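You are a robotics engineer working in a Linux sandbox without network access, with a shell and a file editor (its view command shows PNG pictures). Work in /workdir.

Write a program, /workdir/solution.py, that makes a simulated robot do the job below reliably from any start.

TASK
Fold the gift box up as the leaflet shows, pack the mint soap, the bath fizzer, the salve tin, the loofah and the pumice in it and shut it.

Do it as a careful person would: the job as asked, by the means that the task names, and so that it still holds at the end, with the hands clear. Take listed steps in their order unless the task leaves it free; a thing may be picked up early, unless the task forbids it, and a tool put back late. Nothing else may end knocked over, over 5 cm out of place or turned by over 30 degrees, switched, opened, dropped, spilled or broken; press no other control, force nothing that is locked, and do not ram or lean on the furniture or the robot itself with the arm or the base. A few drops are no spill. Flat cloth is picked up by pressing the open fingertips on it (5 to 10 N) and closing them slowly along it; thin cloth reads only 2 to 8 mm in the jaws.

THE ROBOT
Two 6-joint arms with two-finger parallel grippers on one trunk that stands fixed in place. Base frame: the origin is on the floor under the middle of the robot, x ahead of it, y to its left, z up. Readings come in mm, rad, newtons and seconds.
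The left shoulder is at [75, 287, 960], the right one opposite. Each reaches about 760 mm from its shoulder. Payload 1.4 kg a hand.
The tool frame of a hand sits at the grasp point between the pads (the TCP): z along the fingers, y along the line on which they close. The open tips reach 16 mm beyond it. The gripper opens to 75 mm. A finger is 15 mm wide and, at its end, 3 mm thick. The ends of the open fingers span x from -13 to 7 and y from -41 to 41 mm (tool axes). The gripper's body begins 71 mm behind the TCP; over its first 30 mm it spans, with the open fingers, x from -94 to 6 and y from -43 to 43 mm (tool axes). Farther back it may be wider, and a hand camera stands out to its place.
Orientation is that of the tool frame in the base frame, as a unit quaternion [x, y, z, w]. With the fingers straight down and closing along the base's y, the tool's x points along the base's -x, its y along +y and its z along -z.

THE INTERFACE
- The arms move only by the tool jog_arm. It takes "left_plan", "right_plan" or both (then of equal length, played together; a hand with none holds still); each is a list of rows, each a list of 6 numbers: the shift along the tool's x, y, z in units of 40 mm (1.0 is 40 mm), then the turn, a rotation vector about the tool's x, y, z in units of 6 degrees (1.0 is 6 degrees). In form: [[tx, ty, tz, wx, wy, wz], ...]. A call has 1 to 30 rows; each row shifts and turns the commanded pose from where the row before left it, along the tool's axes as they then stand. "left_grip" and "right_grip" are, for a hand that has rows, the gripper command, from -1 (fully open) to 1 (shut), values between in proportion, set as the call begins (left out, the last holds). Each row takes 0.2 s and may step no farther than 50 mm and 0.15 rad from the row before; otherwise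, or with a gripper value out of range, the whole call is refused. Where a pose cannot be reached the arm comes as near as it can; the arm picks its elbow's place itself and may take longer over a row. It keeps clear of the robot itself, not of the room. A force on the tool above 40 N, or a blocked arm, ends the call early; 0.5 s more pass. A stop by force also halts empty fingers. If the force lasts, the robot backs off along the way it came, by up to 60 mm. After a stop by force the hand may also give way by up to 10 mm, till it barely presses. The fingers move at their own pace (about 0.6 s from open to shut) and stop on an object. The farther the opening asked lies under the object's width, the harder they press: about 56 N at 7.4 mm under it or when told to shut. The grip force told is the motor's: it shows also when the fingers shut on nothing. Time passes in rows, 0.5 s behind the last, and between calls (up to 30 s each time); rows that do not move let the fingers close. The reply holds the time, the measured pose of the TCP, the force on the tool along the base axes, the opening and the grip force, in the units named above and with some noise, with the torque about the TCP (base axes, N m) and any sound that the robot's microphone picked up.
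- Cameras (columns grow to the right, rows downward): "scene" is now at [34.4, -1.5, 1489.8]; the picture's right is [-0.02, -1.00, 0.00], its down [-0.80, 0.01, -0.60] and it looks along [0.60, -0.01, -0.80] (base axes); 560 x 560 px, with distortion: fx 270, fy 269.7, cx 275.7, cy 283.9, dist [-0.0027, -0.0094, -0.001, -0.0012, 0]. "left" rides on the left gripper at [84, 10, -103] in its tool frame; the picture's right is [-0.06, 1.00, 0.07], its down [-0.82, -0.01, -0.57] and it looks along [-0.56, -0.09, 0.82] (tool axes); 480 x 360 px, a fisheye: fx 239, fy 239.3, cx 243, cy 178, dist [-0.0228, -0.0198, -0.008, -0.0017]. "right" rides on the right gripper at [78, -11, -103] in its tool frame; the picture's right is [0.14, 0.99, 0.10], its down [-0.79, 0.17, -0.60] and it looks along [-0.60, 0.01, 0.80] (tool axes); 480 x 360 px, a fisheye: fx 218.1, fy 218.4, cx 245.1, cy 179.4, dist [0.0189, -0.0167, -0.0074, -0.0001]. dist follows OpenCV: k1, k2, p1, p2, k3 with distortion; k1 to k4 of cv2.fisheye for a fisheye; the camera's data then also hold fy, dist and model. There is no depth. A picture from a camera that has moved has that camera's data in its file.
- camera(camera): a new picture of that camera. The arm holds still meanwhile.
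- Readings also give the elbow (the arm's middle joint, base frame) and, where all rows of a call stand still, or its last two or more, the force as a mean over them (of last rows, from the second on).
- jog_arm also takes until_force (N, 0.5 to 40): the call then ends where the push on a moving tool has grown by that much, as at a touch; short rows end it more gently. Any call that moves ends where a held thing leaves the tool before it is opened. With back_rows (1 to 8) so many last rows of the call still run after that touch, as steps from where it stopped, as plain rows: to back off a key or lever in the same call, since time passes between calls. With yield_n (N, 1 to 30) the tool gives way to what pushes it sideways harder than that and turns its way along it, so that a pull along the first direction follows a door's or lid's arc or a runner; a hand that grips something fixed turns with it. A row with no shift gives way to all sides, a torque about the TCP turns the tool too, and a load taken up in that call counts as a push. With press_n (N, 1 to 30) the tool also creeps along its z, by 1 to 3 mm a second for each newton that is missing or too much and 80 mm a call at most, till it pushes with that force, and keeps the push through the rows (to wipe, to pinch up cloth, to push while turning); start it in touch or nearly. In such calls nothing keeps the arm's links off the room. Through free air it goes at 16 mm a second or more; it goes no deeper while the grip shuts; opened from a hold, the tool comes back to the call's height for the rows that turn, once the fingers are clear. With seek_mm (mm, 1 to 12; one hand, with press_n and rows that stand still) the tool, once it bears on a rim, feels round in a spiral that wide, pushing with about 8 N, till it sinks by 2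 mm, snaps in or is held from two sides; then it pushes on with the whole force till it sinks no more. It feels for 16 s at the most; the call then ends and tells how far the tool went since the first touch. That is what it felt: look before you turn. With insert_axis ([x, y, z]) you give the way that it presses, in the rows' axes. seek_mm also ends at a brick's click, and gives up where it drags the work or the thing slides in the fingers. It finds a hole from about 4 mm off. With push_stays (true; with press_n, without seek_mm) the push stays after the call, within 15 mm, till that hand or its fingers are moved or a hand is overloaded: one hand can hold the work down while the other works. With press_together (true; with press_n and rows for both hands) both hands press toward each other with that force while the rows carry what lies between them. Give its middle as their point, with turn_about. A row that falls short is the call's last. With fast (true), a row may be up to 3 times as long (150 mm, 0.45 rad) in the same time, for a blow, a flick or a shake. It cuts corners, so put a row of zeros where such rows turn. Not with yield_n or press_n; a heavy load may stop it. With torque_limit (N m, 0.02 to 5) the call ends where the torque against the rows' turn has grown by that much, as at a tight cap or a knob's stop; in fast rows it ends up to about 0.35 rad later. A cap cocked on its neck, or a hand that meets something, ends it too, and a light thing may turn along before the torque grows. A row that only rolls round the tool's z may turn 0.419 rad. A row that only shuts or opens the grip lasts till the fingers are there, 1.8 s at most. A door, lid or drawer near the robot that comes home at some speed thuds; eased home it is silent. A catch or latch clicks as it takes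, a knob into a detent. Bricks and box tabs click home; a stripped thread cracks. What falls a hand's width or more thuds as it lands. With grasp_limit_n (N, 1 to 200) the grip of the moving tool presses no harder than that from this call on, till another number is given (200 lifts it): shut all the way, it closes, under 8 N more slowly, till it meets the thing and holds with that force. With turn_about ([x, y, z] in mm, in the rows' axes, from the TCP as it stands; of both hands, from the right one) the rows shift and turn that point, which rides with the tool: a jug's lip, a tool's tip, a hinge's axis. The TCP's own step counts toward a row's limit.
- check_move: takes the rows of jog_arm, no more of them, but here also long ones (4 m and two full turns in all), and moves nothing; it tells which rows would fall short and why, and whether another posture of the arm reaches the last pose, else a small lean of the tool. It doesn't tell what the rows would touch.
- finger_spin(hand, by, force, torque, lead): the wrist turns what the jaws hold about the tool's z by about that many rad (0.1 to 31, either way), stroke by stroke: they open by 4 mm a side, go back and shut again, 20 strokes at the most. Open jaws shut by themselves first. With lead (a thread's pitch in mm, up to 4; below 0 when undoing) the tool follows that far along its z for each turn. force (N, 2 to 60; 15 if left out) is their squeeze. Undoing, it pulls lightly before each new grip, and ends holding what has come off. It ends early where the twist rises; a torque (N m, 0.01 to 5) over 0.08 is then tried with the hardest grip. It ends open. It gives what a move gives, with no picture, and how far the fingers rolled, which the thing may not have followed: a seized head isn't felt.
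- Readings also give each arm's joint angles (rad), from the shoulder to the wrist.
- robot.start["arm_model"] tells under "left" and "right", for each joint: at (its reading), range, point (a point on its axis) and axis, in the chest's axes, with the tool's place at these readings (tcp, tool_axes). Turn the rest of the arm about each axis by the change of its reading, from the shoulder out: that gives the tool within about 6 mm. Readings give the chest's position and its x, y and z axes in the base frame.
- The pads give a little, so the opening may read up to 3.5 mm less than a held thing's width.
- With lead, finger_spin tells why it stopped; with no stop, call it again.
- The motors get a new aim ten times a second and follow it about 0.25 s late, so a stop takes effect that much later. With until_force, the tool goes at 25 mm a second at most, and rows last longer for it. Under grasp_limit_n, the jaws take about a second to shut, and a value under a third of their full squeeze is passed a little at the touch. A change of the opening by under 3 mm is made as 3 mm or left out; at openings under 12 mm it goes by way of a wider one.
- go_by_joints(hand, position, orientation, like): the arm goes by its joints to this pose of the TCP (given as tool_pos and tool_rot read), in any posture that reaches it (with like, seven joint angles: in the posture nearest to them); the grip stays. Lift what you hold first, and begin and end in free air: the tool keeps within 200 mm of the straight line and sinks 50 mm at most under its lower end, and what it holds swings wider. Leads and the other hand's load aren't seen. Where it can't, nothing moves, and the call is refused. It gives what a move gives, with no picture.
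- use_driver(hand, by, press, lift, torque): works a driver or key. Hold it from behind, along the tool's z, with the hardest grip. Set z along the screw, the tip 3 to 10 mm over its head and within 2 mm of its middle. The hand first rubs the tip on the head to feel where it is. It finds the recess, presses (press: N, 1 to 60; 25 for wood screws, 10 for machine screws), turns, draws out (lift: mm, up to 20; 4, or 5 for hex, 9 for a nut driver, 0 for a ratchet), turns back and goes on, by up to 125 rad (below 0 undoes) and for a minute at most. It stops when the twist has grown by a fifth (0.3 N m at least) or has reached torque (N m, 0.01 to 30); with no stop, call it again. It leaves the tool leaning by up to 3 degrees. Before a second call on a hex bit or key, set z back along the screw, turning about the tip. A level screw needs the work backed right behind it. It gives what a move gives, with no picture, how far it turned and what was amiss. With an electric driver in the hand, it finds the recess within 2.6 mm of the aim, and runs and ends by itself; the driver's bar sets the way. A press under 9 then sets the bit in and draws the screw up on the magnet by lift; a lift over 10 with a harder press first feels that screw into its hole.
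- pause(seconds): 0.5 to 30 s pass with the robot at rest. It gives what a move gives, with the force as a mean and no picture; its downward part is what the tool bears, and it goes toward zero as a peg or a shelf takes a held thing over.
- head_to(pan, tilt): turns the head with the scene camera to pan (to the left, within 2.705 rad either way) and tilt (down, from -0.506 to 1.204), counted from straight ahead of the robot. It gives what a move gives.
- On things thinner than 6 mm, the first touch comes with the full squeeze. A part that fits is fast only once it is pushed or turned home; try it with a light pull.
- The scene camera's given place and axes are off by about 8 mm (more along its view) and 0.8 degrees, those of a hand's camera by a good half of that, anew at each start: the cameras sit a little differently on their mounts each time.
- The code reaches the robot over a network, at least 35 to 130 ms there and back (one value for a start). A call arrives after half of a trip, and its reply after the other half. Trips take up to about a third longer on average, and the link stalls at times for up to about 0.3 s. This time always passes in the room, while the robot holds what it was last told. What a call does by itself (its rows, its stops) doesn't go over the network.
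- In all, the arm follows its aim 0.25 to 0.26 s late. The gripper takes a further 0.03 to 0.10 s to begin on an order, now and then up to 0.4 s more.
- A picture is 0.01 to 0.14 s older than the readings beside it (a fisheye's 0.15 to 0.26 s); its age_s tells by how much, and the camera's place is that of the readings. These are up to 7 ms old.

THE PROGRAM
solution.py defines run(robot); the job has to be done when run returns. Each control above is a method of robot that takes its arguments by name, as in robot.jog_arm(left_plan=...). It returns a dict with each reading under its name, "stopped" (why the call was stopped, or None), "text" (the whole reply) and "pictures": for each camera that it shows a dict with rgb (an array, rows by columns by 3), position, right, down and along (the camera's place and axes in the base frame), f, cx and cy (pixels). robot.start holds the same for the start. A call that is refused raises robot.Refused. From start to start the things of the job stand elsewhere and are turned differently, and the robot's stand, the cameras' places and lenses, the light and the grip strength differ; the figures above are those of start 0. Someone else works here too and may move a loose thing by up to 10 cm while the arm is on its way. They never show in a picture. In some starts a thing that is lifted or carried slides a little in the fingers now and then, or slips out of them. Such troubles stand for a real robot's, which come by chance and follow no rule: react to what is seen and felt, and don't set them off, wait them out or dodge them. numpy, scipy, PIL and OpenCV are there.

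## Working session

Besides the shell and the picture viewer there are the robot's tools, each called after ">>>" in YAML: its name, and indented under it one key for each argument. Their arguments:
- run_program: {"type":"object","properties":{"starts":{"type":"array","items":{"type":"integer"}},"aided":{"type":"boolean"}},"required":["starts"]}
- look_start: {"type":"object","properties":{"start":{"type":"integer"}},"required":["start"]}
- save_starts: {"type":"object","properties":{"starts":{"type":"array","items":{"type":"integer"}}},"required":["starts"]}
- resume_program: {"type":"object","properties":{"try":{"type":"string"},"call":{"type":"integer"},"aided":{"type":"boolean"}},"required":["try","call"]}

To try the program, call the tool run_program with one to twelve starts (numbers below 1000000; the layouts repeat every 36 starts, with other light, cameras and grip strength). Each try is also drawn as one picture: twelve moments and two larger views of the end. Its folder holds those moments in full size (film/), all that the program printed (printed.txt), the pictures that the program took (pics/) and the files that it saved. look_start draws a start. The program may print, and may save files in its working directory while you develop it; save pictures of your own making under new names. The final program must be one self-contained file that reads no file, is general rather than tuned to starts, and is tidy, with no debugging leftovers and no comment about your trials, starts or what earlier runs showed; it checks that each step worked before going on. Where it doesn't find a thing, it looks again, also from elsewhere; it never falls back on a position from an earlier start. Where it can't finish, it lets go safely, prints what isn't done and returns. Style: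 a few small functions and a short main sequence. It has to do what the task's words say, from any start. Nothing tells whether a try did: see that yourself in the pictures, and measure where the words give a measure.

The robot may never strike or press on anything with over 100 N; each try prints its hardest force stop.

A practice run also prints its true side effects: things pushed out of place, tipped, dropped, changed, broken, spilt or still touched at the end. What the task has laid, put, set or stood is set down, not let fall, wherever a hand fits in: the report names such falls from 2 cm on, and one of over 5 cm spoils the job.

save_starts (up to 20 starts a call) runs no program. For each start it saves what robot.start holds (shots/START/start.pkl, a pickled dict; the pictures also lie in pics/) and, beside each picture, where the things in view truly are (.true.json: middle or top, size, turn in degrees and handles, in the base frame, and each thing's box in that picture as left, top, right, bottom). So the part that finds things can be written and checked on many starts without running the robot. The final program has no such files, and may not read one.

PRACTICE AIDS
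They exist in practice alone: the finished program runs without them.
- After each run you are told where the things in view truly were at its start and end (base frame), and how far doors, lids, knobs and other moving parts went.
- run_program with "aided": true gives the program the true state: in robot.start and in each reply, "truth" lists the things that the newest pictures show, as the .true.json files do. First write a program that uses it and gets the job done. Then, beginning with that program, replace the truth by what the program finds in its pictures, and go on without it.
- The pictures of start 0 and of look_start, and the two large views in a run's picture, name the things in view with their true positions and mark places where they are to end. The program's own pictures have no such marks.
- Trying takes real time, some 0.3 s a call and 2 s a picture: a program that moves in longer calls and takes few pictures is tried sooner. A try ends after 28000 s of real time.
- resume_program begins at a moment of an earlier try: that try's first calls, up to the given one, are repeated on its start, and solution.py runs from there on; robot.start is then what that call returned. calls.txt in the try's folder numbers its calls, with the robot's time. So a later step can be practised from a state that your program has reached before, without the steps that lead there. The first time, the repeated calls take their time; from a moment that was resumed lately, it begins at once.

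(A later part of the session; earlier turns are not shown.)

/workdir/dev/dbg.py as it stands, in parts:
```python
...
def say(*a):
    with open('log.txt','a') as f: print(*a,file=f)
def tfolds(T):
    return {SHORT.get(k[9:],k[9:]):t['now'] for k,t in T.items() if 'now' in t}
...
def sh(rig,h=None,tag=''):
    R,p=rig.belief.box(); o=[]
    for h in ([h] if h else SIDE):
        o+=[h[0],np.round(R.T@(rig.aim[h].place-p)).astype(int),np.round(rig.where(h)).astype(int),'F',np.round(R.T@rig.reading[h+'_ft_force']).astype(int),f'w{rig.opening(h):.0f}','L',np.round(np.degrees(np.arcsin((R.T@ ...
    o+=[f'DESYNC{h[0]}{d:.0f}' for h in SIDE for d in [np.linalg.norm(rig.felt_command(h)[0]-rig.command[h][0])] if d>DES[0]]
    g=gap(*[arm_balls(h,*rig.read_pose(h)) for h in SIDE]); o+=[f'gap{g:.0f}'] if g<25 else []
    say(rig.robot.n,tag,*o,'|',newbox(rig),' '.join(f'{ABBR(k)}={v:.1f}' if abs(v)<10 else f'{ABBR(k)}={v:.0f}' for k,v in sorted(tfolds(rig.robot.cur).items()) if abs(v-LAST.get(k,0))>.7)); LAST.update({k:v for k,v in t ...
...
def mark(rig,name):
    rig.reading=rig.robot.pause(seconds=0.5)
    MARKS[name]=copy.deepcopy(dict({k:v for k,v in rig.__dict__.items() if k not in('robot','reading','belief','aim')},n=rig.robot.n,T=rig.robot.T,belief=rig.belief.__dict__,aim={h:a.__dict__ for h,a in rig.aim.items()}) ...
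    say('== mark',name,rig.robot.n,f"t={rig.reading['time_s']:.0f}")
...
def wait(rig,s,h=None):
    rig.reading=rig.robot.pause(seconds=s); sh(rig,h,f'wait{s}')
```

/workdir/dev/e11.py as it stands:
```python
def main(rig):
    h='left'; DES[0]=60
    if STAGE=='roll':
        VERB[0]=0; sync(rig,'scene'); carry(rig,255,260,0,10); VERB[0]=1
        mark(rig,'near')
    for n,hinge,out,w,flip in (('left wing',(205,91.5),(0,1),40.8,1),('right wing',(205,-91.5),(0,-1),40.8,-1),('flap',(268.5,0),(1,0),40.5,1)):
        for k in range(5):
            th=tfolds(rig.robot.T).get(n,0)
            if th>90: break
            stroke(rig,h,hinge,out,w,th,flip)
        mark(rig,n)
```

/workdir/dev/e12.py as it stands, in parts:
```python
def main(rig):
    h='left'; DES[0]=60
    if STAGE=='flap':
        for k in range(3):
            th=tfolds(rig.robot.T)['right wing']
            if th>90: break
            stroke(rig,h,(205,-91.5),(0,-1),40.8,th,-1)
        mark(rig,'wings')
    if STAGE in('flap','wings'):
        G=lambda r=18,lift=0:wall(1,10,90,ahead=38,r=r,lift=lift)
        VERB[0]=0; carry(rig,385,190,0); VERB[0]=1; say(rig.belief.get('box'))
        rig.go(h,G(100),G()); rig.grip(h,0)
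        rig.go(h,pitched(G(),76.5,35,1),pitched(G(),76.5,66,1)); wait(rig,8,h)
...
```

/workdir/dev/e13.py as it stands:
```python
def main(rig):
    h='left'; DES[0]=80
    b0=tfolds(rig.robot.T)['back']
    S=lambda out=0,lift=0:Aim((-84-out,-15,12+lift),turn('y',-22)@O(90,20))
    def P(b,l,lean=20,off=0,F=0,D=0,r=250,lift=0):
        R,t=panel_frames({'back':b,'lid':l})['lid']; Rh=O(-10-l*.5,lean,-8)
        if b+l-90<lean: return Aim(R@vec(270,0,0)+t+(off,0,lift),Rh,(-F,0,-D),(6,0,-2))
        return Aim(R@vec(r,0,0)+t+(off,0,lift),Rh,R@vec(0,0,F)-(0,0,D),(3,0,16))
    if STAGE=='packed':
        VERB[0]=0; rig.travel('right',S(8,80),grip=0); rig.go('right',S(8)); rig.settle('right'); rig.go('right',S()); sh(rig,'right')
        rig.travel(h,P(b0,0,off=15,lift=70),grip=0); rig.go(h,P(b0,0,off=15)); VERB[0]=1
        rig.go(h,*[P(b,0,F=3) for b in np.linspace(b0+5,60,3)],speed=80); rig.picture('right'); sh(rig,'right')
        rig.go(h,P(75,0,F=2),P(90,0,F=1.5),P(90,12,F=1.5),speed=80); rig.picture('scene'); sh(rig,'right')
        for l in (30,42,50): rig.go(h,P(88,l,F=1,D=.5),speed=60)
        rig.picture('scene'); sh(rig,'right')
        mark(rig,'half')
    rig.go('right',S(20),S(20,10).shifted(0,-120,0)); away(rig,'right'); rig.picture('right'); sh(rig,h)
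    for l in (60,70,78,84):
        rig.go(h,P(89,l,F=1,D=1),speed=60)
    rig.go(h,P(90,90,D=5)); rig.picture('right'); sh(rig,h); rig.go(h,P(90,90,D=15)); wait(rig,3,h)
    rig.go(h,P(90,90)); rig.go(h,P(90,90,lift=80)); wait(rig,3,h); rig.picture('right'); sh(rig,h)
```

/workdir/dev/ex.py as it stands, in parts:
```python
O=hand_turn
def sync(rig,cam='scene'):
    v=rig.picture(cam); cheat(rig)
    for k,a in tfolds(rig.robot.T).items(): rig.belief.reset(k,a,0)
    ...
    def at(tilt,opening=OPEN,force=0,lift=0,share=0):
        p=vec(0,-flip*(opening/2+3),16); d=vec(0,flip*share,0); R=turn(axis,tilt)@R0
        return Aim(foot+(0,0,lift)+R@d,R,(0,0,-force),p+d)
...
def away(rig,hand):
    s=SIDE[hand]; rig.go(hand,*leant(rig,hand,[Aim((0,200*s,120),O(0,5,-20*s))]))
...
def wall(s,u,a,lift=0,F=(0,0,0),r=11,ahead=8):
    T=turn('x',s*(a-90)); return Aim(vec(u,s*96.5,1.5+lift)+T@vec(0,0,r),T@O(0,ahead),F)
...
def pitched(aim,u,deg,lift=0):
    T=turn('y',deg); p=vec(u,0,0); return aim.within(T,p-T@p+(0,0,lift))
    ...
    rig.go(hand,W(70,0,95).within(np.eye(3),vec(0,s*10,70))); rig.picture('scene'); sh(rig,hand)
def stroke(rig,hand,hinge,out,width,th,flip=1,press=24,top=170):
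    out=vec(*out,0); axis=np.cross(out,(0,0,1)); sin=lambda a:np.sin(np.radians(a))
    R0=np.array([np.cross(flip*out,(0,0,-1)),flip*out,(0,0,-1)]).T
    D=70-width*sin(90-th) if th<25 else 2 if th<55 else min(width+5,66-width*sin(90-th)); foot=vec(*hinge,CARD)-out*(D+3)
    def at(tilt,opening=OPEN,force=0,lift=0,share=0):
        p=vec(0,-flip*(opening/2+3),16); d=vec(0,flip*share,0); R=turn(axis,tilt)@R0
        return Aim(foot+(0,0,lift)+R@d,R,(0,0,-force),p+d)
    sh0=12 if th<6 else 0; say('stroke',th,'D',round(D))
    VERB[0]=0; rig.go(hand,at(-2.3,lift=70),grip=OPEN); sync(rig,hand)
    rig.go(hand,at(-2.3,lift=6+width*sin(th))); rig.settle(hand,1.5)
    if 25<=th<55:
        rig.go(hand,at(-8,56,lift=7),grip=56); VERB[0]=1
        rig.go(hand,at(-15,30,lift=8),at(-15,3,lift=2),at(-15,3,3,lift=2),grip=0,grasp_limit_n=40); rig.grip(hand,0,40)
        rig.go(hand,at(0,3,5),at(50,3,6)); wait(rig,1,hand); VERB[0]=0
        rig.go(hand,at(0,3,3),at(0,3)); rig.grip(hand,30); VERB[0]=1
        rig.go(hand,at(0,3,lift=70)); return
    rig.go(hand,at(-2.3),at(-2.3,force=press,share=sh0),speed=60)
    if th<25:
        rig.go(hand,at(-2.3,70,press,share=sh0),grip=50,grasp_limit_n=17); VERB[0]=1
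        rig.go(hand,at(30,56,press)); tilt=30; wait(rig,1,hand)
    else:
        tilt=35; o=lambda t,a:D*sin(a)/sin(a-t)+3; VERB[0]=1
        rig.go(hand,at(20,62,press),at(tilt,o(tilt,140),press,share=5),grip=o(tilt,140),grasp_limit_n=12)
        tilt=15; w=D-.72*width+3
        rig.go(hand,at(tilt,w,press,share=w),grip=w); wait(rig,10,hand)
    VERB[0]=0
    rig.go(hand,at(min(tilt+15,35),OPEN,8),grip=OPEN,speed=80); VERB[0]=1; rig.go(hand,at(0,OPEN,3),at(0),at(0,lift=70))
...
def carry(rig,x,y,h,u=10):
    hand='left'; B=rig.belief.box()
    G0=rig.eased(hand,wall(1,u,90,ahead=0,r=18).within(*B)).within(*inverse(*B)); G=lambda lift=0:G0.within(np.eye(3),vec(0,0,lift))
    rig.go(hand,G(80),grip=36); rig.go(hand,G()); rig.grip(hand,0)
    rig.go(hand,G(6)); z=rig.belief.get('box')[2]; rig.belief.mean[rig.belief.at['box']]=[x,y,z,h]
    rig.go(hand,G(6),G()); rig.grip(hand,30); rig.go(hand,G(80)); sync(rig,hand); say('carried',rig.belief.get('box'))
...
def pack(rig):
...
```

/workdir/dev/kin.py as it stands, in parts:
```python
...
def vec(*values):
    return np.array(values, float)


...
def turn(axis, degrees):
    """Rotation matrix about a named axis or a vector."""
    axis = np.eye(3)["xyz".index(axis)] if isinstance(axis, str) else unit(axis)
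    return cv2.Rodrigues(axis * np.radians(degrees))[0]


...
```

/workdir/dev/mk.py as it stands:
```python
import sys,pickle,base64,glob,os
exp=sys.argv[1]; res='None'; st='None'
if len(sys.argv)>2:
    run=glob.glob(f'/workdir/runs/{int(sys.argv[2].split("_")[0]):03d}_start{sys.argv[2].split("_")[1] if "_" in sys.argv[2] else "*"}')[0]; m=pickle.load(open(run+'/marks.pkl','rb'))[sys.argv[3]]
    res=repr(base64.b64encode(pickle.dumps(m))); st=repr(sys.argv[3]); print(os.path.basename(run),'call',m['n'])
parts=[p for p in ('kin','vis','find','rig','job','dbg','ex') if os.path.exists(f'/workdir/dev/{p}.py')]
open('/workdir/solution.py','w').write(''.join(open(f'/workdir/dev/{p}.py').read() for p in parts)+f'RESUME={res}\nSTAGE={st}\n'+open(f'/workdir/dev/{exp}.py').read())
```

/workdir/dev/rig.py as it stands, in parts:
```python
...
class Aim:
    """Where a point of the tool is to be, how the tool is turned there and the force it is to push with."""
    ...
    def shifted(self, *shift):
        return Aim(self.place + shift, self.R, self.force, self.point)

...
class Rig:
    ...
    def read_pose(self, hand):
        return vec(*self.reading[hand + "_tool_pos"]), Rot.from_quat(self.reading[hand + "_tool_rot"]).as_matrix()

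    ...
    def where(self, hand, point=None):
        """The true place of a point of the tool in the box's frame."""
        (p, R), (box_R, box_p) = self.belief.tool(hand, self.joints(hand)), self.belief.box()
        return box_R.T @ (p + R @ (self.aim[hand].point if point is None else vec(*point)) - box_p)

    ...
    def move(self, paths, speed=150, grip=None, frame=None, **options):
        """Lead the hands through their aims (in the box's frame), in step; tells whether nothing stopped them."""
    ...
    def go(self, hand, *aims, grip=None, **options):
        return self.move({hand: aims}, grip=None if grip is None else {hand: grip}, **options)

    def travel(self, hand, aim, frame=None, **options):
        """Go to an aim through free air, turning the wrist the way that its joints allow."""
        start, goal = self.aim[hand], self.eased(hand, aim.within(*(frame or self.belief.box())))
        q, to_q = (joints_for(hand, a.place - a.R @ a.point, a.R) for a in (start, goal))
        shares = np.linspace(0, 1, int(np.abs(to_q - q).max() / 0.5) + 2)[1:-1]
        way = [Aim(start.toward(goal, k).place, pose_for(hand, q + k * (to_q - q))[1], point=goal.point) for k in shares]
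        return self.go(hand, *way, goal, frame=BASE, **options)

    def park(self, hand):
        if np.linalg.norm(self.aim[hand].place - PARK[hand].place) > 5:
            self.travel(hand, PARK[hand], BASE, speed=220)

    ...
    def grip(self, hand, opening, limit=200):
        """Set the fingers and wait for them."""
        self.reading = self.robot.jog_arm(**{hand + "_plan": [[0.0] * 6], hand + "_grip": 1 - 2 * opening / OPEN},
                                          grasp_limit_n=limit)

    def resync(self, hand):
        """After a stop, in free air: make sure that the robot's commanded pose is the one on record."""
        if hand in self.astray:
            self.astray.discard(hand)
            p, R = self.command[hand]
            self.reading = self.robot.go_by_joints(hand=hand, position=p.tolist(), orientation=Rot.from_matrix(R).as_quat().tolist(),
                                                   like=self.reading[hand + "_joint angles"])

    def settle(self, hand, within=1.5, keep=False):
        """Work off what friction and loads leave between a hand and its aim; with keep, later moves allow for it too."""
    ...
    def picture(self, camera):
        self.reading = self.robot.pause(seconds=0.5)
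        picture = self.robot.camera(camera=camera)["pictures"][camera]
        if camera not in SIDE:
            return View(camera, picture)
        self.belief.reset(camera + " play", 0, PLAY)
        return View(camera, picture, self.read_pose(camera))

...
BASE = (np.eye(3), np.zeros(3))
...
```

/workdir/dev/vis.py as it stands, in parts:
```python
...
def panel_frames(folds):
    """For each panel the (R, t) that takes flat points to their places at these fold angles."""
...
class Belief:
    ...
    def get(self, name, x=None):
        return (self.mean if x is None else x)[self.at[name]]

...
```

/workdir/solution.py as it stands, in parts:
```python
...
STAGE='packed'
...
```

View /tmp/a.png

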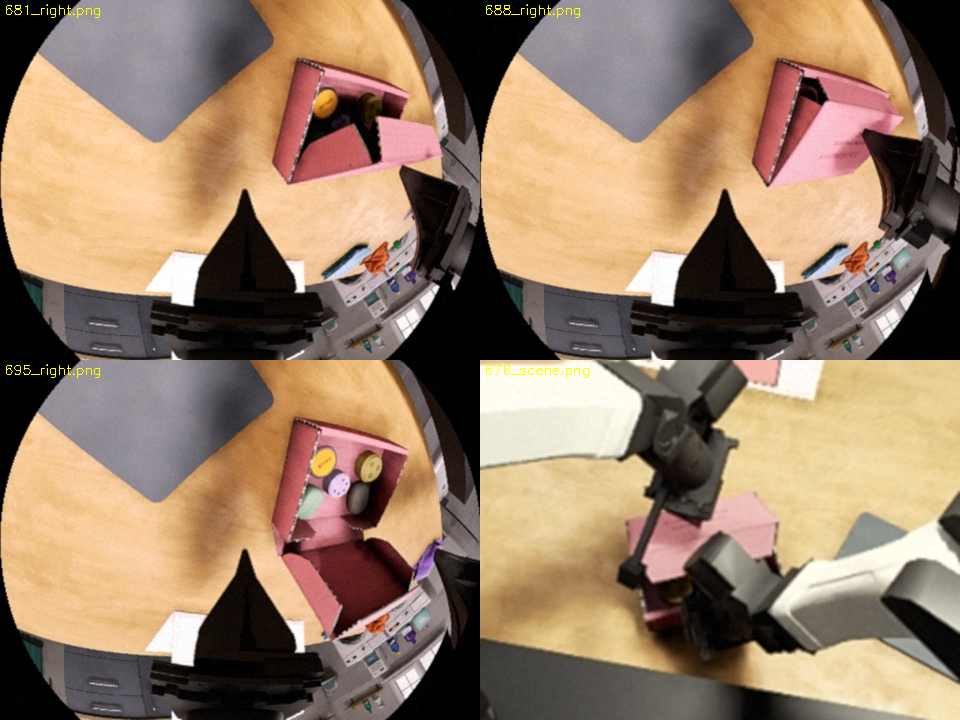

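```bash
cd /workdir && python3 - <<'E'
s=open('dev/e13.py').read()
i=s.index("    for l in (60,70,78,84)")
s=s[:i]+'''    for b,l in ((85,62),(80,76),(78,83),(78,88)):
        rig.go(h,P(b,l,F=1,D=1),speed=60)
    rig.picture('right'); sh(rig,h)
    if rig.where(h)[2]>86: return
    mark(rig,'in')
    rig.go(h,P(84,88,D=2)); rig.go(h,P(88,90,D=3)); rig.go(h,P(90,90,D=6)); rig.picture('right'); sh(rig,h); rig.go(h,P(90,90,D=15)); wait(rig,1,h)
    rig.go(h,P(90,90)); rig.go(h,P(90,90,lift=80)); wait(rig,3,h); rig.picture('right'); sh(rig,h)
'''
open('dev/e13.py','w').write(s)
E
python3 dev/mk.py e13 67_27 half
```

```text
067_start27 call 605
```

>>> resume_program:
  try: "067_start27"
  call: 605
  aided: true

```text
start 27: the program ran to its end; ended at 908 s after 23 calls; force stops 0; side effects: gb lid is still touched; picture: runs/068_start27/film.png
truly, at the start (base frame, mm): gift box middle [368.0, 120.0, 733.0], turned -84.0 degrees; mint soap middle [384.0, -274.0, 752.0], turned 57.0 degrees; gift box inside top [370.0, 121.0, 735.0], turned -84.0 degrees; bath fizzer middle [412.0, -210.0, 752.0], turned -143.0 degrees; salve tin middle [305.0, -267.0, 752.0], turned -82.0 degrees; loofah middle [333.0, -169.0, 753.0]; pumice middle [378.0, -97.0, 753.0], turned 0.0 degrees; gift box front wall middle [267.0, 110.0, 733.0], turned to -0.0 degrees (shut 90.0, open 0.0); gift box wall top middle [240.0, 107.0, 733.0], turned to -0.0 degrees (shut 90.0, open 0.0); gift box inner wall middle [212.0, 104.0, 733.0], turned to -0.0 degrees (shut 90.0, open 0.0); treats board middle [362.0, -198.0, 736.0], turned 159.0 degrees; gift box right front ear middle [279.0, -11.0, 733.0], turned to -0.0 degrees (shut 90.0, open 0.0); gift box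 right side middle [381.0, 0.0, 733.0], turned to 0.0 degrees (shut 90.0, open 0.0); gift box left front ear middle [253.0, 230.0, 733.0], turned to -0.0 degrees (shut 90.0, open 0.0); gift box left side middle [355.0, 241.0, 733.0], turned to 0.0 degrees (shut 90.0, open 0.0); gift box back wall middle [469.0, 131.0, 733.0], turned to -0.0 degrees (shut 90.0, open 0.0)
truly, at the end (base frame, mm): gift box middle [352.0, 102.0, 733.0], turned -65.0 degrees; mint soap middle [407.0, 68.0, 746.0], turned 5.0 degrees; gift box inside top [353.0, 103.0, 735.0], turned -65.0 degrees; bath fizzer middle [361.0, 96.0, 745.0], turned -29.0 degrees; salve tin middle [349.0, 41.0, 745.0], turned -25.0 degrees; loofah middle [306.0, 135.0, 747.0]; pumice middle [358.0, 163.0, 747.0], turned 46.0 degrees; gift box lid flap middle [306.0, 81.0, 840.0], turned to 89.3 degrees (shut 90.0, open 0.0); gift box lid middle [371.0, 111.0, 820.0], turned to 64.7 degrees (shut 90.0, open 0.0); gift box wall top middle [285.0, 71.0, 782.0], turned to 94.9 degrees (shut 90.0, open 0.0); gift box left lid wing middle [323.0, 186.0, 806.0], turned to 101.5 degrees (shut 90.0, open 0.0); gift box inner wall middle [289.0, 73.0, 758.0], turned to 84.2 degrees (shut 90.0, open 0.0); gift box right lid wing middle [398.0, 25.0, 806.0], turned to 97.2 degrees (shut 90.0, open 0.0); gift box front wall middle [282.0, 70.0, 758.0], turned to 89.4 degrees (shut 90.0, open 0.0); gift box left side middle [311.0, 189.0, 758.0], turned to 90.6 degrees (shut 90.0, open 0.0); gift box right side middle [393.0, 15.0, 758.0], turned to 90.1 degrees (shut 90.0, open 0.0)
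truly, parts that move: gift box front wall turns from 90 (shut) to 0 (open) degrees: -0 at the start, -0 to 89.4 on the way, 89.4 at the end; gift box wall top turns from 90 (shut) to 0 (open) degrees: -0 at the start, -0 to 94.9 on the way, 94.9 at the end; gift box inner wall turns from 90 (shut) to 0 (open) degrees: -0 at the start, -0 to 89.8 on the way, 84.2 at the end; gift box right front ear turns from 90 (shut) to 0 (open) degrees: -0 at the start, -0 to 89.6 on the way, 89.6 at the end; gift box right side turns from 90 (shut) to 0 (open) degrees: 0 at the start, 0 to 90.1 on the way, 90.1 at the end; gift box left front ear turns from 90 (shut) to 0 (open) degrees: -0 at the start, -0 to -0 on the way, -0 at the end; gift box left side turns from 90 (shut) to 0 (open) degrees: 0 at the start, 0 to 90.6 on the way, 90.6 at the end; gift box back wall turns from 90 (shut) to 0 (open) degrees: -0 at the start, -0 to 90.5 on the way, 85.8 at the end
```

```bash
cd /workdir && dev/L; dev/P -
```

```text
606 r [-104 -135 22] [-105 -136 20] F [1 1 -1] w0 L [20 20] | [-8 -4 -1] 0.4 flap=92 front=89 inner=90 lw=102 lid=47 rs=90 rw=98 top=89
607 r [0 -200 120] [0 -201 121] F [-6 1 0] w0 L [5 20] | back=90 ls=91
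609 l [-13 0 135] [-11 1 132] F [2 -1 2] w0 L [12 -17] | 
610 l [-22 0 120] [-22 2 118] F [-1 2 2] w0 L [10 -18] | lid=56
611 l [-28 0 102] [-28 1 101] F [0 -1 3] w0 L [7 -20] | lid=65
612 l [-30 0 92] [-32 1 90] F [-2 2 2] w0 L [6 -20] | lid=71
613 l [-33 0 81] [-33 1 86] F [-2 1 8] w0 L [5 -20] | back=90 flap=91 lid=74
615 l [-33 0 81] [-33 1 86] F [0 1 6] w0 L [5 -20] | rfe=90
== mark in 616 t=896
617 l [-41 0 69] [-31 0 85] F [2 4 18] w0 L [7 -21] | flap=86 lid=78
618 l [-46 0 57] [-31 0 84] F [1 9 27] w0 L [8 -21] | 
619 l [-48 0 52] [-32 1 80] F [-1 11 31] w0 L [8 -21] | inner=89 top=90
621 l [-48 0 52] [-33 1 80] F [-1 8 29] w0 L [8 -21] | back=86
622 l [-48 0 52] [-34 4 78] F [-2 10 36] w0 L [8 -20] | inner=87 top=92
623 wait1 l [-48 0 52] [-35 4 78] F [-1 9 34] w0 L [8 -20] | inner=85 top=94
624 l [-48 0 52] [-31 0 83] F [-3 11 24] w0 L [9 -21] | [-7 -4 -1] 0.4 
625 l [-48 0 132] [-43 0 130] F [0 0 -1] w0 L [6 -20] | [-8 -4 -1] 0.4 flap=89 lid=65
626 wait3 l [-48 0 132] [-43 0 129] F [1 1 0] w0 L [6 -20] | 
628 l [-48 0 132] [-43 0 129] F [1 1 -1] w0 L [6 -20] | 
[(0, '682_right'), (1, '688_right'), (2, '694_right'), (3, '702_right')]
```

```bash
cd /workdir && python3 - <<'E'
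s=open('dev/e13.py').read()
i=s.index("    rig.go('right',S(20),S(20,10)")
s=s[:i]+'''    G=lambda u,w,F=0:Aim((u,-50,w),turn('y',-22)@O(90,25),(F,0,0))
    rig.go('right',S(15),G(-100,20),G(-100,74))
    for b,l in ((89,60),(89,70)): rig.go(h,P(b,l,F=1,D=1),speed=60)
    rig.go('right',G(-75,74),G(-60,74,3),speed=60); rig.picture('right'); sh(rig,h)
    rig.move({h:[P(89,80,F=1,D=1)],'right':[G(-64,60,3)]},speed=40); rig.picture('right'); sh(rig,h)
    rig.go('right',G(-95,66),G(-95,80).shifted(0,-100,0)); away(rig,'right')
    rig.picture('right'); sh(rig,h)
    if rig.where(h)[2]>82: return
    mark(rig,'in')
    rig.go(h,P(90,85,D=2)); rig.go(h,P(90,90,D=2)); rig.go(h,P(90,90,D=6)); rig.picture('right'); sh(rig,h); rig.go(h,P(90,90,D=15)); wait(rig,1,h)
    rig.go(h,P(90,90)); rig.go(h,P(90,90,lift=80)); wait(rig,3,h); rig.picture('right'); sh(rig,h)
'''
open('dev/e13.py','w').write(s)
E
python3 dev/mk.py e13 67_27 half
```

```text
067_start27 call 605
```

>>> resume_program:
  try: "067_start27"
  call: 605
  aided: true

```text
start 27: the program ran to its end; ended at 913 s after 26 calls; force stops 0; side effects: gb lid is still touched; picture: runs/069_start27/film.png
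truly, at the start (base frame, mm): gift box middle [368.0, 120.0, 733.0], turned -84.0 degrees; mint soap middle [384.0, -274.0, 752.0], turned 57.0 degrees; gift box inside top [370.0, 121.0, 735.0], turned -84.0 degrees; bath fizzer middle [412.0, -210.0, 752.0], turned -143.0 degrees; salve tin middle [305.0, -267.0, 752.0], turned -82.0 degrees; loofah middle [333.0, -169.0, 753.0]; pumice middle [378.0, -97.0, 753.0], turned 0.0 degrees; gift box front wall middle [267.0, 110.0, 733.0], turned to -0.0 degrees (shut 90.0, open 0.0); gift box wall top middle [240.0, 107.0, 733.0], turned to -0.0 degrees (shut 90.0, open 0.0); gift box inner wall middle [212.0, 104.0, 733.0], turned to -0.0 degrees (shut 90.0, open 0.0); treats board middle [362.0, -198.0, 736.0], turned 159.0 degrees; gift box right front ear middle [279.0, -11.0, 733.0], turned to -0.0 degrees (shut 90.0, open 0.0); gift box right side middle [381.0, 0.0, 733.0], turned to 0.0 degrees (shut 90.0, open 0.0); gift box left front ear middle [253.0, 230.0, 733.0], turned to -0.0 degrees (shut 90.0, open 0.0); gift box left side middle [355.0, 241.0, 733.0], turned to 0.0 degrees (shut 90.0, open 0.0); gift box back wall middle [469.0, 131.0, 733.0], turned to -0.0 degrees (shut 90.0, open 0.0)
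truly, at the end (base frame, mm): gift box middle [356.0, 105.0, 733.0], turned -63.0 degrees; mint soap middle [412.0, 72.0, 746.0], turned 7.0 degrees; bath fizzer middle [365.0, 99.0, 745.0], turned -27.0 degrees; salve tin middle [354.0, 42.0, 745.0], turned -23.0 degrees; loofah middle [308.0, 136.0, 747.0]; pumice middle [359.0, 165.0, 747.0], turned 49.0 degrees; gift box lid flap middle [313.0, 82.0, 837.0], turned to 98.6 degrees (shut 90.0, open 0.0); gift box lid middle [374.0, 114.0, 819.0], turned to 65.7 degrees (shut 90.0, open 0.0); gift box wall top middle [291.0, 71.0, 782.0], turned to 89.3 degrees (shut 90.0, open 0.0); gift box left lid wing middle [323.0, 187.0, 805.0], turned to 101.5 degrees (shut 90.0, open 0.0); gift box front wall middle [288.0, 69.0, 758.0], turned to 89.4 degrees (shut 90.0, open 0.0); gift box right lid wing middle [405.0, 29.0, 804.0], turned to 97.7 degrees (shut 90.0, open 0.0); gift box left front ear middle [260.0, 130.0, 758.0], turned to 89.6 degrees (shut 90.0, open 0.0); gift box left side middle [311.0, 190.0, 758.0], turned to 90.6 degrees (shut 90.0, open 0.0); gift box right side middle [400.0, 19.0, 758.0], turned to 90.1 degrees (shut 90.0, open 0.0); gift box back wall middle [426.0, 141.0, 758.0], turned to 83.4 degrees (shut 90.0, open 0.0)
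truly, parts that move: gift box front wall turns from 90 (shut) to 0 (open) degrees: -0 at the start, -0 to 89.4 on the way, 89.4 at the end; gift box wall top turns from 90 (shut) to 0 (open) degrees: -0 at the start, -0 to 89.3 on the way, 89.3 at the end; gift box inner wall turns from 90 (shut) to 0 (open) degrees: -0 at the start, -0 to -0 on the way, -0 at the end; gift box right front ear turns from 90 (shut) to 0 (open) degrees: -0 at the start, -0 to 89.6 on the way, 89.6 at the end; gift box right side turns from 90 (shut) to 0 (open) degrees: 0 at the start, 0 to 90.1 on the way, 90.1 at the end; gift box left front ear turns from 90 (shut) to 0 (open) degrees: -0 at the start, -0 to 89.6 on the way, 89.6 at the end; gift box left side turns from 90 (shut) to 0 (open) degrees: 0 at the start, 0 to 90.6 on the way, 90.6 at the end; gift box back wall turns from 90 (shut) to 0 (open) degrees: -0 at the start, -0 to 90.5 on the way, 83.4 at the end
```

```bash
cd /workdir && dev/L; dev/P -
```

```text
606 r [-100 -50 74] [-103 -53 71] F [0 0 -2] w0 L [20 25] | [-8 -4 -1] 0.4 flap=92 front=89 lfe=90 lw=102 lid=47 rfe=90 rs=90 rw=98 top=89
607 l [-28 0 116] [-27 1 115] F [1 0 3] w0 L [11 -18] | lid=58
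608 l [-38 0 97] [-36 1 96] F [0 0 2] w0 L [9 -20] gap22 | lid=69
609 r [-60 -50 74] [-60 -52 76] F [-3 1 0] w0 L [21 25] gap-10 | [-6 -2 -1] 1.4 flap=122
611 l [-38 0 97] [-35 1 96] F [1 1 2] w0 L [9 -19] gap-10 | back=90 ls=91
612 l [-44 0 76] [-37 -1 79] F [2 -1 3] w0 L [8 -20] r [-64 -50 60] [-62 -53 61] F [-2 -1 2] w0 L [21 24] gap-10 | [-3 -3 -1] 2.4 back=89 flap=114 lid=79
614 l [-44 0 76] [-37 -1 79] F [3 2 3] w0 L [8 -20] gap-10 | 
615 r [-95 -150 80] [-94 -152 80] F [2 1 -1] w0 L [20 25] | flap=99
616 r [0 -200 120] [-1 -201 121] F [-8 2 -1] w0 L [5 20] | 
618 l [-44 0 76] [-37 -1 79] F [2 0 2] w0 L [8 -20] | 
== mark in 619 t=900
620 l [-47 0 63] [-42 0 62] F [1 0 2] w0 L [7 -20] | [-3 -2 -1] 2.4 back=90 lid=86
621 l [-48 0 52] [-45 0 51] F [0 2 2] w0 L [6 -20] | lid=92
622 l [-48 0 52] [-44 1 49] F [1 -4 6] w0 L [6 -20] | 
624 l [-48 0 52] [-44 1 49] F [1 -1 5] w0 L [6 -20] | 
625 l [-48 0 52] [-44 3 48] F [1 -2 13] w0 L [6 -20] | 
626 wait1 l [-48 0 52] [-45 3 48] F [1 0 13] w0 L [6 -20] | 
627 l [-48 0 52] [-45 0 50] F [0 2 1] w0 L [6 -21] | 
628 l [-48 0 132] [-45 0 128] F [0 1 -1] w0 L [6 -20] | back=83 lid=66
629 wait3 l [-48 0 132] [-44 0 128] F [1 0 0] w0 L [6 -20] | 
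631 l [-48 0 132] [-44 0 128] F [0 0 0] w0 L [6 -20] | 
[(0, '685_right'), (1, '688_right'), (2, '692_right'), (3, '698_right'), (4, '705_right')]
```

```bash
cd /workdir && cat dev/e14.py && sed -i 's/def stroke(rig,hand,hinge,out,width,th,flip=1,press=24,top=170)/def stroke(rig,hand,hinge,out,width,th,flip=1,press=24,lean=50,secs=10)/; s/at(0,3,5),at(50,3,6)); wait(rig,1,hand)/at(0,3,5),at(lean,3,6)); wait(rig,1,hand)/; s/grip=w); wait(rig,10,hand)/grip=w); wait(rig,secs,hand)/' dev/ex.py && cat > dev/e15.py <<'E'
def main(rig):
    h='left'; DES[0]=80; order=['near','wings','flap','back','packed','half','in']; at=lambda n:order.index(STAGE)<order.index(n)
    if at('wings'):
        for n,hinge,out,w,flip in (('left wing',(205,91.5),(0,1),40.8,1),('right wing',(205,-91.5),(0,-1),40.8,-1)):
            for k in range(5):
                th=tfolds(rig.robot.T).get(n,0)
                if th>87: break
                stroke(rig,h,hinge,out,w,th,flip,secs=3)
        mark(rig,'wings')
    if at('flap'):
        for k in range(4):
            th=tfolds(rig.robot.T).get('flap',0)
            if th>55: break
            stroke(rig,h,(268.5,0),(1,0),40.5,th,1,lean=30)
        mark(rig,'flap')
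    if at('back'):
        G=lambda r=18,lift=0:wall(1,10,90,ahead=38,r=r,lift=lift)
        VERB[0]=0; carry(rig,385,190,0); rig.go(h,G(100),G()); rig.grip(h,0)
        rig.go(h,pitched(G(),76.5,35,1),pitched(G(),76.5,66,1)); wait(rig,8,h)
        rig.go(h,pitched(G(),76.5,30,1),G()); rig.grip(h,30); rig.go(h,G(100)); sync(rig,h); sh(rig,h)
        carry(rig,360,110,25); rig.park(h); sync(rig,'scene')
        mark(rig,'back')
    if at('packed'):
        pack(rig); away(rig,'right'); sync(rig,'scene'); mark(rig,'packed')
    b0=tfolds(rig.robot.T)['back']
    S=lambda out=0,lift=0:Aim((-82-out,-15,12+lift),turn('y',-22)@O(90,20))
    def P(b,l,lean=20,off=0,F=0,D=0,r=250,lift=0):
        R,t=panel_frames({'back':b,'lid':l})['lid']; Rh=O(-10-l*.5,lean,-8)
        if b+l-90<lean: return Aim(R@vec(270,0,0)+t+(off,0,lift),Rh,(-F,0,-D),(6,0,-2))
        return Aim(R@vec(r,0,0)+t+(off,0,lift),Rh,R@vec(0,0,F)-(0,0,D),(3,0,16))
    if at('half'):
        VERB[0]=0; rig.travel('right',S(8,80),grip=0); rig.go('right',S(8)); rig.settle('right'); rig.go('right',S())
        rig.travel(h,P(b0,0,off=35,lift=70),grip=0); rig.go(h,P(b0,0,off=35)); VERB[0]=1
        rig.go(h,*[P(b,0,F=3) for b in np.linspace(b0+5,60,3)],speed=80)
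        rig.go(h,P(75,0,F=2),P(90,0,F=1.5),P(90,12,F=1.5),speed=80)
        rig.go(h,*[P(88,l,F=1,D=.5) for l in (30,42,50)],speed=60)
        sync(rig,'right'); sh(rig,'right')
        mark(rig,'half')
    G=lambda u,w,F=0:Aim((u,-45,w),turn('y',-10)@O(90,28),(F,0,0))
    if at('in'):
        rig.go('right',S(15),G(-115,20),G(-115,60))
        rig.go(h,P(89,60,F=1,D=1,r=230),P(89,69,F=1,D=1.5,r=210),speed=60)
        rig.go('right',G(-80,58,1),G(-68,58,3),speed=60); rig.picture('right'); sh(rig,h)
        rig.move({h:[P(89,82,F=1,D=3,r=210)],'right':[G(-68,56,3)]},speed=40); rig.picture('right'); sh(rig,h)
        rig.go('right',G(-95,66),G(-95,80).shifted(0,-100,0)); away(rig,'right')
        rig.picture('right'); sh(rig,h)
        if tfolds(rig.robot.T)['lid']<76: return
        mark(rig,'in')
    rig.go(h,P(90,90,D=2,r=210)); rig.go(h,P(90,90,D=6,r=210)); rig.go(h,P(90,90,D=15,r=210)); wait(rig,1,h)
    rig.go(h,P(90,90,r=210)); rig.go(h,P(90,90,lift=120)); wait(rig,3,h); rig.picture('right'); sh(rig,h); wait(rig,30,h)
E
python3 dev/mk.py e15 58_27 near
```

```text
def main(rig):
    h='left'; DES[0]=80
    VERB[0]=0; carry(rig,360,110,25); away(rig,h); rig.picture('scene'); VERB[0]=1
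    pack(rig); away(rig,'right'); sync(rig,'scene')
    mark(rig,'packed')
058_start27 call 247
```

>>> resume_program:
  try: "058_start27"
  call: 247
  aided: true

```text
start 27: the program ran to its end; ended at 826 s after 305 calls; force stops 0; side effects: gb flap is still touched; picture: runs/070_start27/film.png
truly, at the start (base frame, mm): gift box middle [368.0, 120.0, 733.0], turned -84.0 degrees; mint soap middle [384.0, -274.0, 752.0], turned 57.0 degrees; gift box inside top [370.0, 121.0, 735.0], turned -84.0 degrees; bath fizzer middle [412.0, -210.0, 752.0], turned -143.0 degrees; salve tin middle [305.0, -267.0, 752.0], turned -82.0 degrees; loofah middle [333.0, -169.0, 753.0]; pumice middle [378.0, -97.0, 753.0], turned 0.0 degrees; gift box front wall middle [267.0, 110.0, 733.0], turned to -0.0 degrees (shut 90.0, open 0.0); gift box wall top middle [240.0, 107.0, 733.0], turned to -0.0 degrees (shut 90.0, open 0.0); gift box inner wall middle [212.0, 104.0, 733.0], turned to -0.0 degrees (shut 90.0, open 0.0); treats board middle [362.0, -198.0, 736.0], turned 159.0 degrees; gift box right front ear middle [279.0, -11.0, 733.0], turned to -0.0 degrees (shut 90.0, open 0.0); gift box right side middle [381.0, 0.0, 733.0], turned to 0.0 degrees (shut 90.0, open 0.0); gift box left front ear middle [253.0, 230.0, 733.0], turned to -0.0 degrees (shut 90.0, open 0.0); gift box left side middle [355.0, 241.0, 733.0], turned to 0.0 degrees (shut 90.0, open 0.0); gift box back wall middle [469.0, 131.0, 733.0], turned to -0.0 degrees (shut 90.0, open 0.0)
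truly, at the end (base frame, mm): gift box middle [353.0, 110.0, 733.0], turned -63.0 degrees; mint soap middle [408.0, 78.0, 746.0], turned 8.0 degrees; gift box inside top [355.0, 111.0, 735.0], turned -63.0 degrees; bath fizzer middle [362.0, 104.0, 745.0], turned -28.0 degrees; salve tin middle [350.0, 47.0, 745.0], turned -24.0 degrees; loofah middle [307.0, 141.0, 746.0]; pumice middle [356.0, 170.0, 747.0], turned 47.0 degrees; gift box lid flap middle [317.0, 92.0, 886.0], turned to 6.0 degrees (shut 90.0, open 0.0); gift box lid middle [381.0, 124.0, 828.0], turned to 59.8 degrees (shut 90.0, open 0.0); gift box right lid wing middle [408.0, 36.0, 816.0], turned to 95.1 degrees (shut 90.0, open 0.0); gift box wall top middle [288.0, 77.0, 782.0], turned to 89.2 degrees (shut 90.0, open 0.0); gift box left lid wing middle [327.0, 198.0, 816.0], turned to 93.9 degrees (shut 90.0, open 0.0); gift box right side middle [397.0, 24.0, 758.0], turned to 90.1 degrees (shut 90.0, open 0.0); gift box inner wall middle [291.0, 78.0, 758.0], turned to 90.0 degrees (shut 90.0, open 0.0); gift box front wall middle [285.0, 75.0, 758.0], turned to 89.4 degrees (shut 90.0, open 0.0); gift box left side middle [310.0, 195.0, 758.0], turned to 91.4 degrees (shut 90.0, open 0.0)
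truly, parts that move: gift box front wall turns from 90 (shut) to 0 (open) degrees: -0 at the start, -0 to 90.5 on the way, 89.4 at the end; gift box wall top turns from 90 (shut) to 0 (open) degrees: -0 at the start, -0 to 98.2 on the way, 89.2 at the end; gift box inner wall turns from 90 (shut) to 0 (open) degrees: -0 at the start, -0 to 109.3 on the way, 90 at the end; gift box right front ear turns from 90 (shut) to 0 (open) degrees: -0 at the start, -43.9 to 151.3 on the way, 89.6 at the end; gift box right side turns from 90 (shut) to 0 (open) degrees: 0 at the start, 0 to 150.4 on the way, 90.1 at the end; gift box left front ear turns from 90 (shut) to 0 (open) degrees: -0 at the start, -77.4 to 153.6 on the way, 89.6 at the end; gift box left side turns from 90 (shut) to 0 (open) degrees: 0 at the start, 0 to 160.4 on the way, 91.4 at the end; gift box back wall turns from 90 (shut) to 0 (open) degrees: -0 at the start, -0.7 to 90.5 on the way, 87.6 at the end
```

```bash
cd /workdir && dev/L | grep -v -e '->' ; dev/P - | tail -c 300
```

```text
stroke 0.9 D 29
255 l [205 59 3] [205 61 1] F [-1 1 23] w57 L [0 30] | [1 -2 -1] -1.6 lbe=87 ls=90 lw=55 rbe=87
256 wait1 l [205 59 3] [205 63 -1] F [0 2 22] w52 L [0 31] | [1 -3 -1] -1.6 lw=49
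258 l [205 59 73] [206 58 69] F [8 1 -2] w75 L [0 1] | [1 -5 -1] -2.6 lw=25
stroke 25.2 D 2
265 l [205 86 5] [209 89 19] F [-2 2 8] w11 L [1 -15] | [0 -10 -1] -2.6 lw=50
267 l [205 86 3] [208 77 13] F [-7 1 11] w2 L [1 50] | [2 5 -1] -1.6 lw=140
268 wait1 l [205 86 3] [209 77 13] F [-3 -3 9] w2 L [1 50] | 
 !! 270 left hand out of reach, approached as far as the arm can row 1 (row 1: the arm can't take that pose from this posture; short by 0.0 mm and 0.052 rad)
271 l [205 86 73] [203 83 67] F [-2 1 -2] w30 L [1 3] | [1 4 -1] -2.6 lw=76
stroke 76.0 D 46
279 l [205 47 6] [207 50 8] F [1 2 25] w52 L [1 37] | [2 -2 -1] -0.6 lw=109
280 l [205 61 8] [207 65 8] F [2 -1 23] w29 L [1 18] | lw=156
281 wait3 l [205 61 8] [207 60 7] F [1 0 24] w20 L [1 17] | lw=167
283 l [205 43 73] [202 39 66] F [-2 0 -1] w75 L [1 3] | lw=94
stroke 0.5 D 29
295 l [205 -59 3] [206 -60 0] F [-1 -1 25] w51 L [1 -27] | [2 -4 -1] -0.6 rs=90 rw=16
296 wait1 l [205 -59 3] [206 -60 0] F [-1 0 27] w51 L [1 -27] | 
298 l [205 -59 73] [201 -64 61] F [-1 0 -1] w75 L [1 2] | 
stroke 16.3 D 31
308 l [205 -58 3] [205 -61 1] F [-3 0 26] w58 L [1 -28] | [2 -3 -1] -0.6 rw=59
309 wait1 l [205 -58 3] [205 -66 0] F [1 -1 24] w52 L [1 -29] | [1 -2 -1] -0.6 rw=54
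311 l [205 -58 73] [201 -63 62] F [1 -1 -2] w75 L [1 2] | rw=27
stroke 27.3 D 2
322 l [205 -86 5] [208 -106 16] F [5 -5 7] w15 L [3 15] | [1 -2 -1] 0.4 rw=35
324 l [205 -86 3] [208 -82 15] F [-8 2 13] w2 L [1 -49] | [4 -16 -1] -0.6 rw=140
325 wait1 l [205 -86 3] [208 -83 16] F [-4 3 12] w2 L [1 -49] | 
328 l [205 -86 73] [200 -92 60] F [-1 1 -1] w30 L [0 2] | [4 -14 -1] 0.4 rw=76
stroke 75.8 D 46
336 l [205 -47 6] [204 -53 8] F [0 -3 25] w51 L [0 -33] | [1 -2 -1] -0.6 rw=103
337 l [205 -61 8] [204 -65 7] F [1 -2 26] w28 L [1 -13] | rw=159
338 wait3 l [205 -61 8] [204 -61 5] F [-1 -1 26] w18 L [1 -12] | rw=171
340 l [205 -43 73] [201 -45 61] F [-3 1 0] w75 L [1 2] | rw=96
== mark wings 341 t=525
stroke 0.2 D 30
349 l [236 0 3] [226 0 -6] F [-2 -2 26] w52 L [28 2] | [2 -3 -1] -0.6 flap=7.7
350 wait1 l [236 0 3] [225 0 -7] F [-3 -2 27] w50 L [29 2] | 
352 l [236 0 73] [234 -1 65] F [-2 0 0] w75 L [1 4] | 
stroke 7.7 D 30
364 l [236 0 3] [221 2 -8] F [-5 -2 26] w50 L [28 2] | [1 -2 -1] -0.6 flap=18
365 wait1 l [236 0 3] [221 1 -7] F [-3 0 27] w50 L [28 2] | 
367 l [236 0 73] [233 -1 64] F [0 1 0] w75 L [1 4] | 
stroke 18.5 D 32
379 l [234 0 3] [231 0 -3] F [0 -1 22] w51 L [30 1] | [-5 -2 -1] -0.6 flap=60
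380 wait1 l [234 0 3] [231 -1 -4] F [-1 1 23] w51 L [30 1] | 
382 l [234 0 73] [232 -2 65] F [4 -1 0] w75 L [1 3] | flap=31 rw=95
stroke 30.9 D 2
393 l [263 0 5] [269 -1 10] F [-6 2 4] w25 L [-3 2] | [-10 10 -1] -2.6 flap=40
395 l [263 0 3] [267 1 15] F [-3 0 14] w2 L [33 3] | [15 12 -1] -2.6 flap=122
396 wait1 l [263 0 3] [267 2 15] F [-5 0 15] w2 L [33 3] | [16 12 -1] -2.6 
399 l [263 0 73] [262 -1 65] F [0 0 0] w30 L [1 4] | [-4 12 -1] -2.6 flap=66
== mark flap 400 t=596
carried [377.5 190.3 732.3 -1.4]
413 wait8 l [67 97 70] [67 90 71] F [-2 -1 1] w2 L [-14 2] | [54 -12 67] -0.6 tilt53 back=45 front=89 inner=90 lbe=88 lfe=90 ls=92 rfe=90 top=89
418 l [7 100 102] [4 97 94] F [1 0 -1] w30 L [39 2] | [2 -2 -1] -0.6 back=18 lbe=87
carried [352.7 109.5 732.3 22.6]
== mark back 431 t=641
pumice right score 20.7 lean 35 clear 6.5 pick 10 goal [33.6 51.6 3.] 20 room 78.0
436 r [-56 -200 22] [-56 -202 22] F [0 0 0] w41 L [32 -12] | [1 -2 -1] -0.6 
445 r [34 52 16] [34 51 21] F [1 1 0] w41 L [33 12] | 
mint soap right score 20.2 lean 35 clear 5.9 pick 10 goal [38. -55.4 3.] 340 room 66.00149151454637
454 r [-118 -366 22] [-118 -367 22] F [1 0 0] w34 L [28 19] | 
460 r [38 -55 16] [38 -56 20] F [1 1 1] w34 L [33 -11] | 
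loofah right score 17.6 lean 24 clear 2.8 pick 10 goal [-24. 50. 3.] 10 room 1.241266024313994
470 r [-125 -250 22] [-125 -251 21] F [1 0 0] w23 L [22 -9] | 
476 r [-24 50 16] [-22 49 21] F [4 6 0] w23 L [24 4] | 
salve tin right score 19.1 lean 0 clear 3.1 pick 10 goal [-27. -53. 3.] 30 room 16.08933942910099
485 r [-188 -329 22] [-189 -331 21] F [-1 0 -1] w45 L [0 0] | 
491 r [-27 -53 16] [-28 -54 19] F [-5 -2 1] w45 L [0 0] | 
bath fizzer right score 23.4 lean 12 clear 8 pick 10 goal [7. -6. 3.] 90 room 13.554233796623578
500 r [-68 -318 22] [-68 -319 23] F [-1 1 0] w40 L [11 -4] | 
509 r [7 -6 16] [7 -5 21] F [-5 -3 3] w40 L [0 12] | 
514 r [0 -200 120] [0 -202 116] F [5 0 1] w49 L [5 20] | 
== mark packed 517 t=747
524 l [175 0 168] [170 -4 166] F [8 -3 4] w0 L [21 -9] | [-5 -3 -1] 0.4 flap=68 lid=12
525 l [48 0 192] [37 -5 179] F [2 -3 1] w0 L [18 -11] gap-17 | [-5 -4 0] 0.4 tilt1 flap=66 lid=15
526 l [-13 0 135] [-17 0 120] F [3 -3 0] w0 L [14 -16] gap-5 | [-5 -3 -1] 0.4 back=90 lid=54
528 r [-76 -13 12] [-80 -16 11] F [-1 0 1] w0 L [20 19] gap-5 | [1 -2 -1] -0.6 
== mark half 529 t=769
530 r [-115 -45 60] [-117 -48 56] F [-1 0 -2] w0 L [9 28] gap25 | 
531 l [0 0 84] [-15 5 67] F [-2 0 2] w0 L [9 -17] | flap=57 lid=83
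 !! 532 right hand out of reach, approached as far as the arm can row 7 (row 7: the arm would meet the other arm; short by 4.0 mm and 0.0 rad)
532 r [-69 -54 76] [-69 -54 76] F [-5 -2 1] w0 L [10 28] gap-12 | [7 1 -1] 3.4 flap=54 lid=84
534 l [0 0 84] [-11 6 67] F [-1 1 1] w0 L [10 -17] gap-12 | 
 !! 535 stopped stopped in row 2 (left hand): the arm was blocked (hand on something outside); the commanded pose is now the measured one
535 l [-11 8 84] [-11 8 84] F [0 0 0] w0 L [10 -17] r [-73 -54 75] [-73 -54 75] F [0 1 0] w0 L [9 28] gap-12 | [8 0 -1] 3.4 flap=52
537 l [-11 8 84] [-11 8 84] F [0 1 0] w0 L [10 -17] gap-12 | 
538 r [-95 -145 80] [-89 -145 79] F [2 1 -1] w0 L [10 28] | 
539 r [0 -200 120] [3 -198 124] F [-5 0 -1] w0 L [7 20] | 
541 l [-11 8 84] [-11 8 84] F [0 1 0] w0 L [10 -17] | back=89
== mark in 542 t=784
543 l [-8 0 52] [-13 5 59] F [-3 4 9] w0 L [4 -20] | back=90 flap=27 lid=87
544 l [-8 0 52] [-13 6 58] F [-1 4 12] w0 L [4 -20] | back=90 flap=18 lid=88
545 l [-8 0 52] [-13 6 55] F [1 0 18] w0 L [4 -20] | back=88 flap=-6.1 lid=91
546 wait1 l [-8 0 52] [-12 6 54] F [0 1 16] w0 L [4 -20] | flap=-20 lid=92
547 l [-8 0 52] [-11 4 56] F [-1 3 6] w0 L [4 -20] | back=88 flap=-18
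548 l [-47 0 172] [-48 1 170] F [1 2 -2] w0 L [5 -21] | [7 1 -1] 3.4 flap=3.9 lid=60
549 wait3 l [-47 0 172] [-47 1 170] F [0 0 -1] w0 L [5 -20] | flap=5.5
551 l [-47 0 172] [-47 1 170] F [0 0 0] w0 L [5 -20] | 
552 wait30 l [-47 0 172] [-47 1 170] F [0 0 0] w0 L [5 -20] | 
(10, '432_left'), (11, '457_left'), (12, '467_left'), (13, '476_left'), (14, '479_scene'), (15, '498_right'), (16, '514_right'), (17, '530_right'), (18, '546_right'), (19, '564_right'), (20, '567_scene'), (21, '579_right'), (22, '585_right'), (23, '588_right'), (24, '592_right'), (25, '603_right')]
```

```bash
cd /workdir && grep -n "go_by" runs/070_start27/calls.txt | head -3 | cut -c1-400; cat > dev/e16.py <<'E'
def main(rig):
    h='left'; VERB[0]=0
    A=Aim((400,300,850),O(0,10))
    def probe(tag):
        e=[]
        for d in np.r_[np.eye(3),-np.eye(3)]*40:
            rig.go(h,A.shifted(*d),A,frame=BASE); (p,R),(c,Rc)=rig.read_pose(h),rig.command[h]
            e.append(np.r_[p-c,np.degrees(Rot.from_matrix(R@Rc.T).as_rotvec())])
        say(tag,np.mean(e,0),np.std(e,0))
    rig.travel(h,A,BASE); probe('base')
    for k in range(2):
        rig.astray.add(h); rig.resync(h); say(rig.reading['text'][:300].replace('\n',' | ')); say('meas-cmd',rig.read_pose(h)[0]-rig.command[h][0]); rig.command[h]=rig.read_pose(h); probe('gbj')
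    for k in range(2):
        rig.reading=rig.robot.jog_arm(left_plan=[[0,0,-.5,0,0,0]]*3,until_force=0.5); say(rig.reading['text'][:300].replace('\n',' | ')); rig.command[h]=rig.read_pose(h); probe('until')
    rig.reading=rig.robot.check_move(left_plan=[[0,0,30,0,0,0]]); say(rig.reading['text'][:900])
E
python3 dev/mk.py e16
```

```text
(no output)
```

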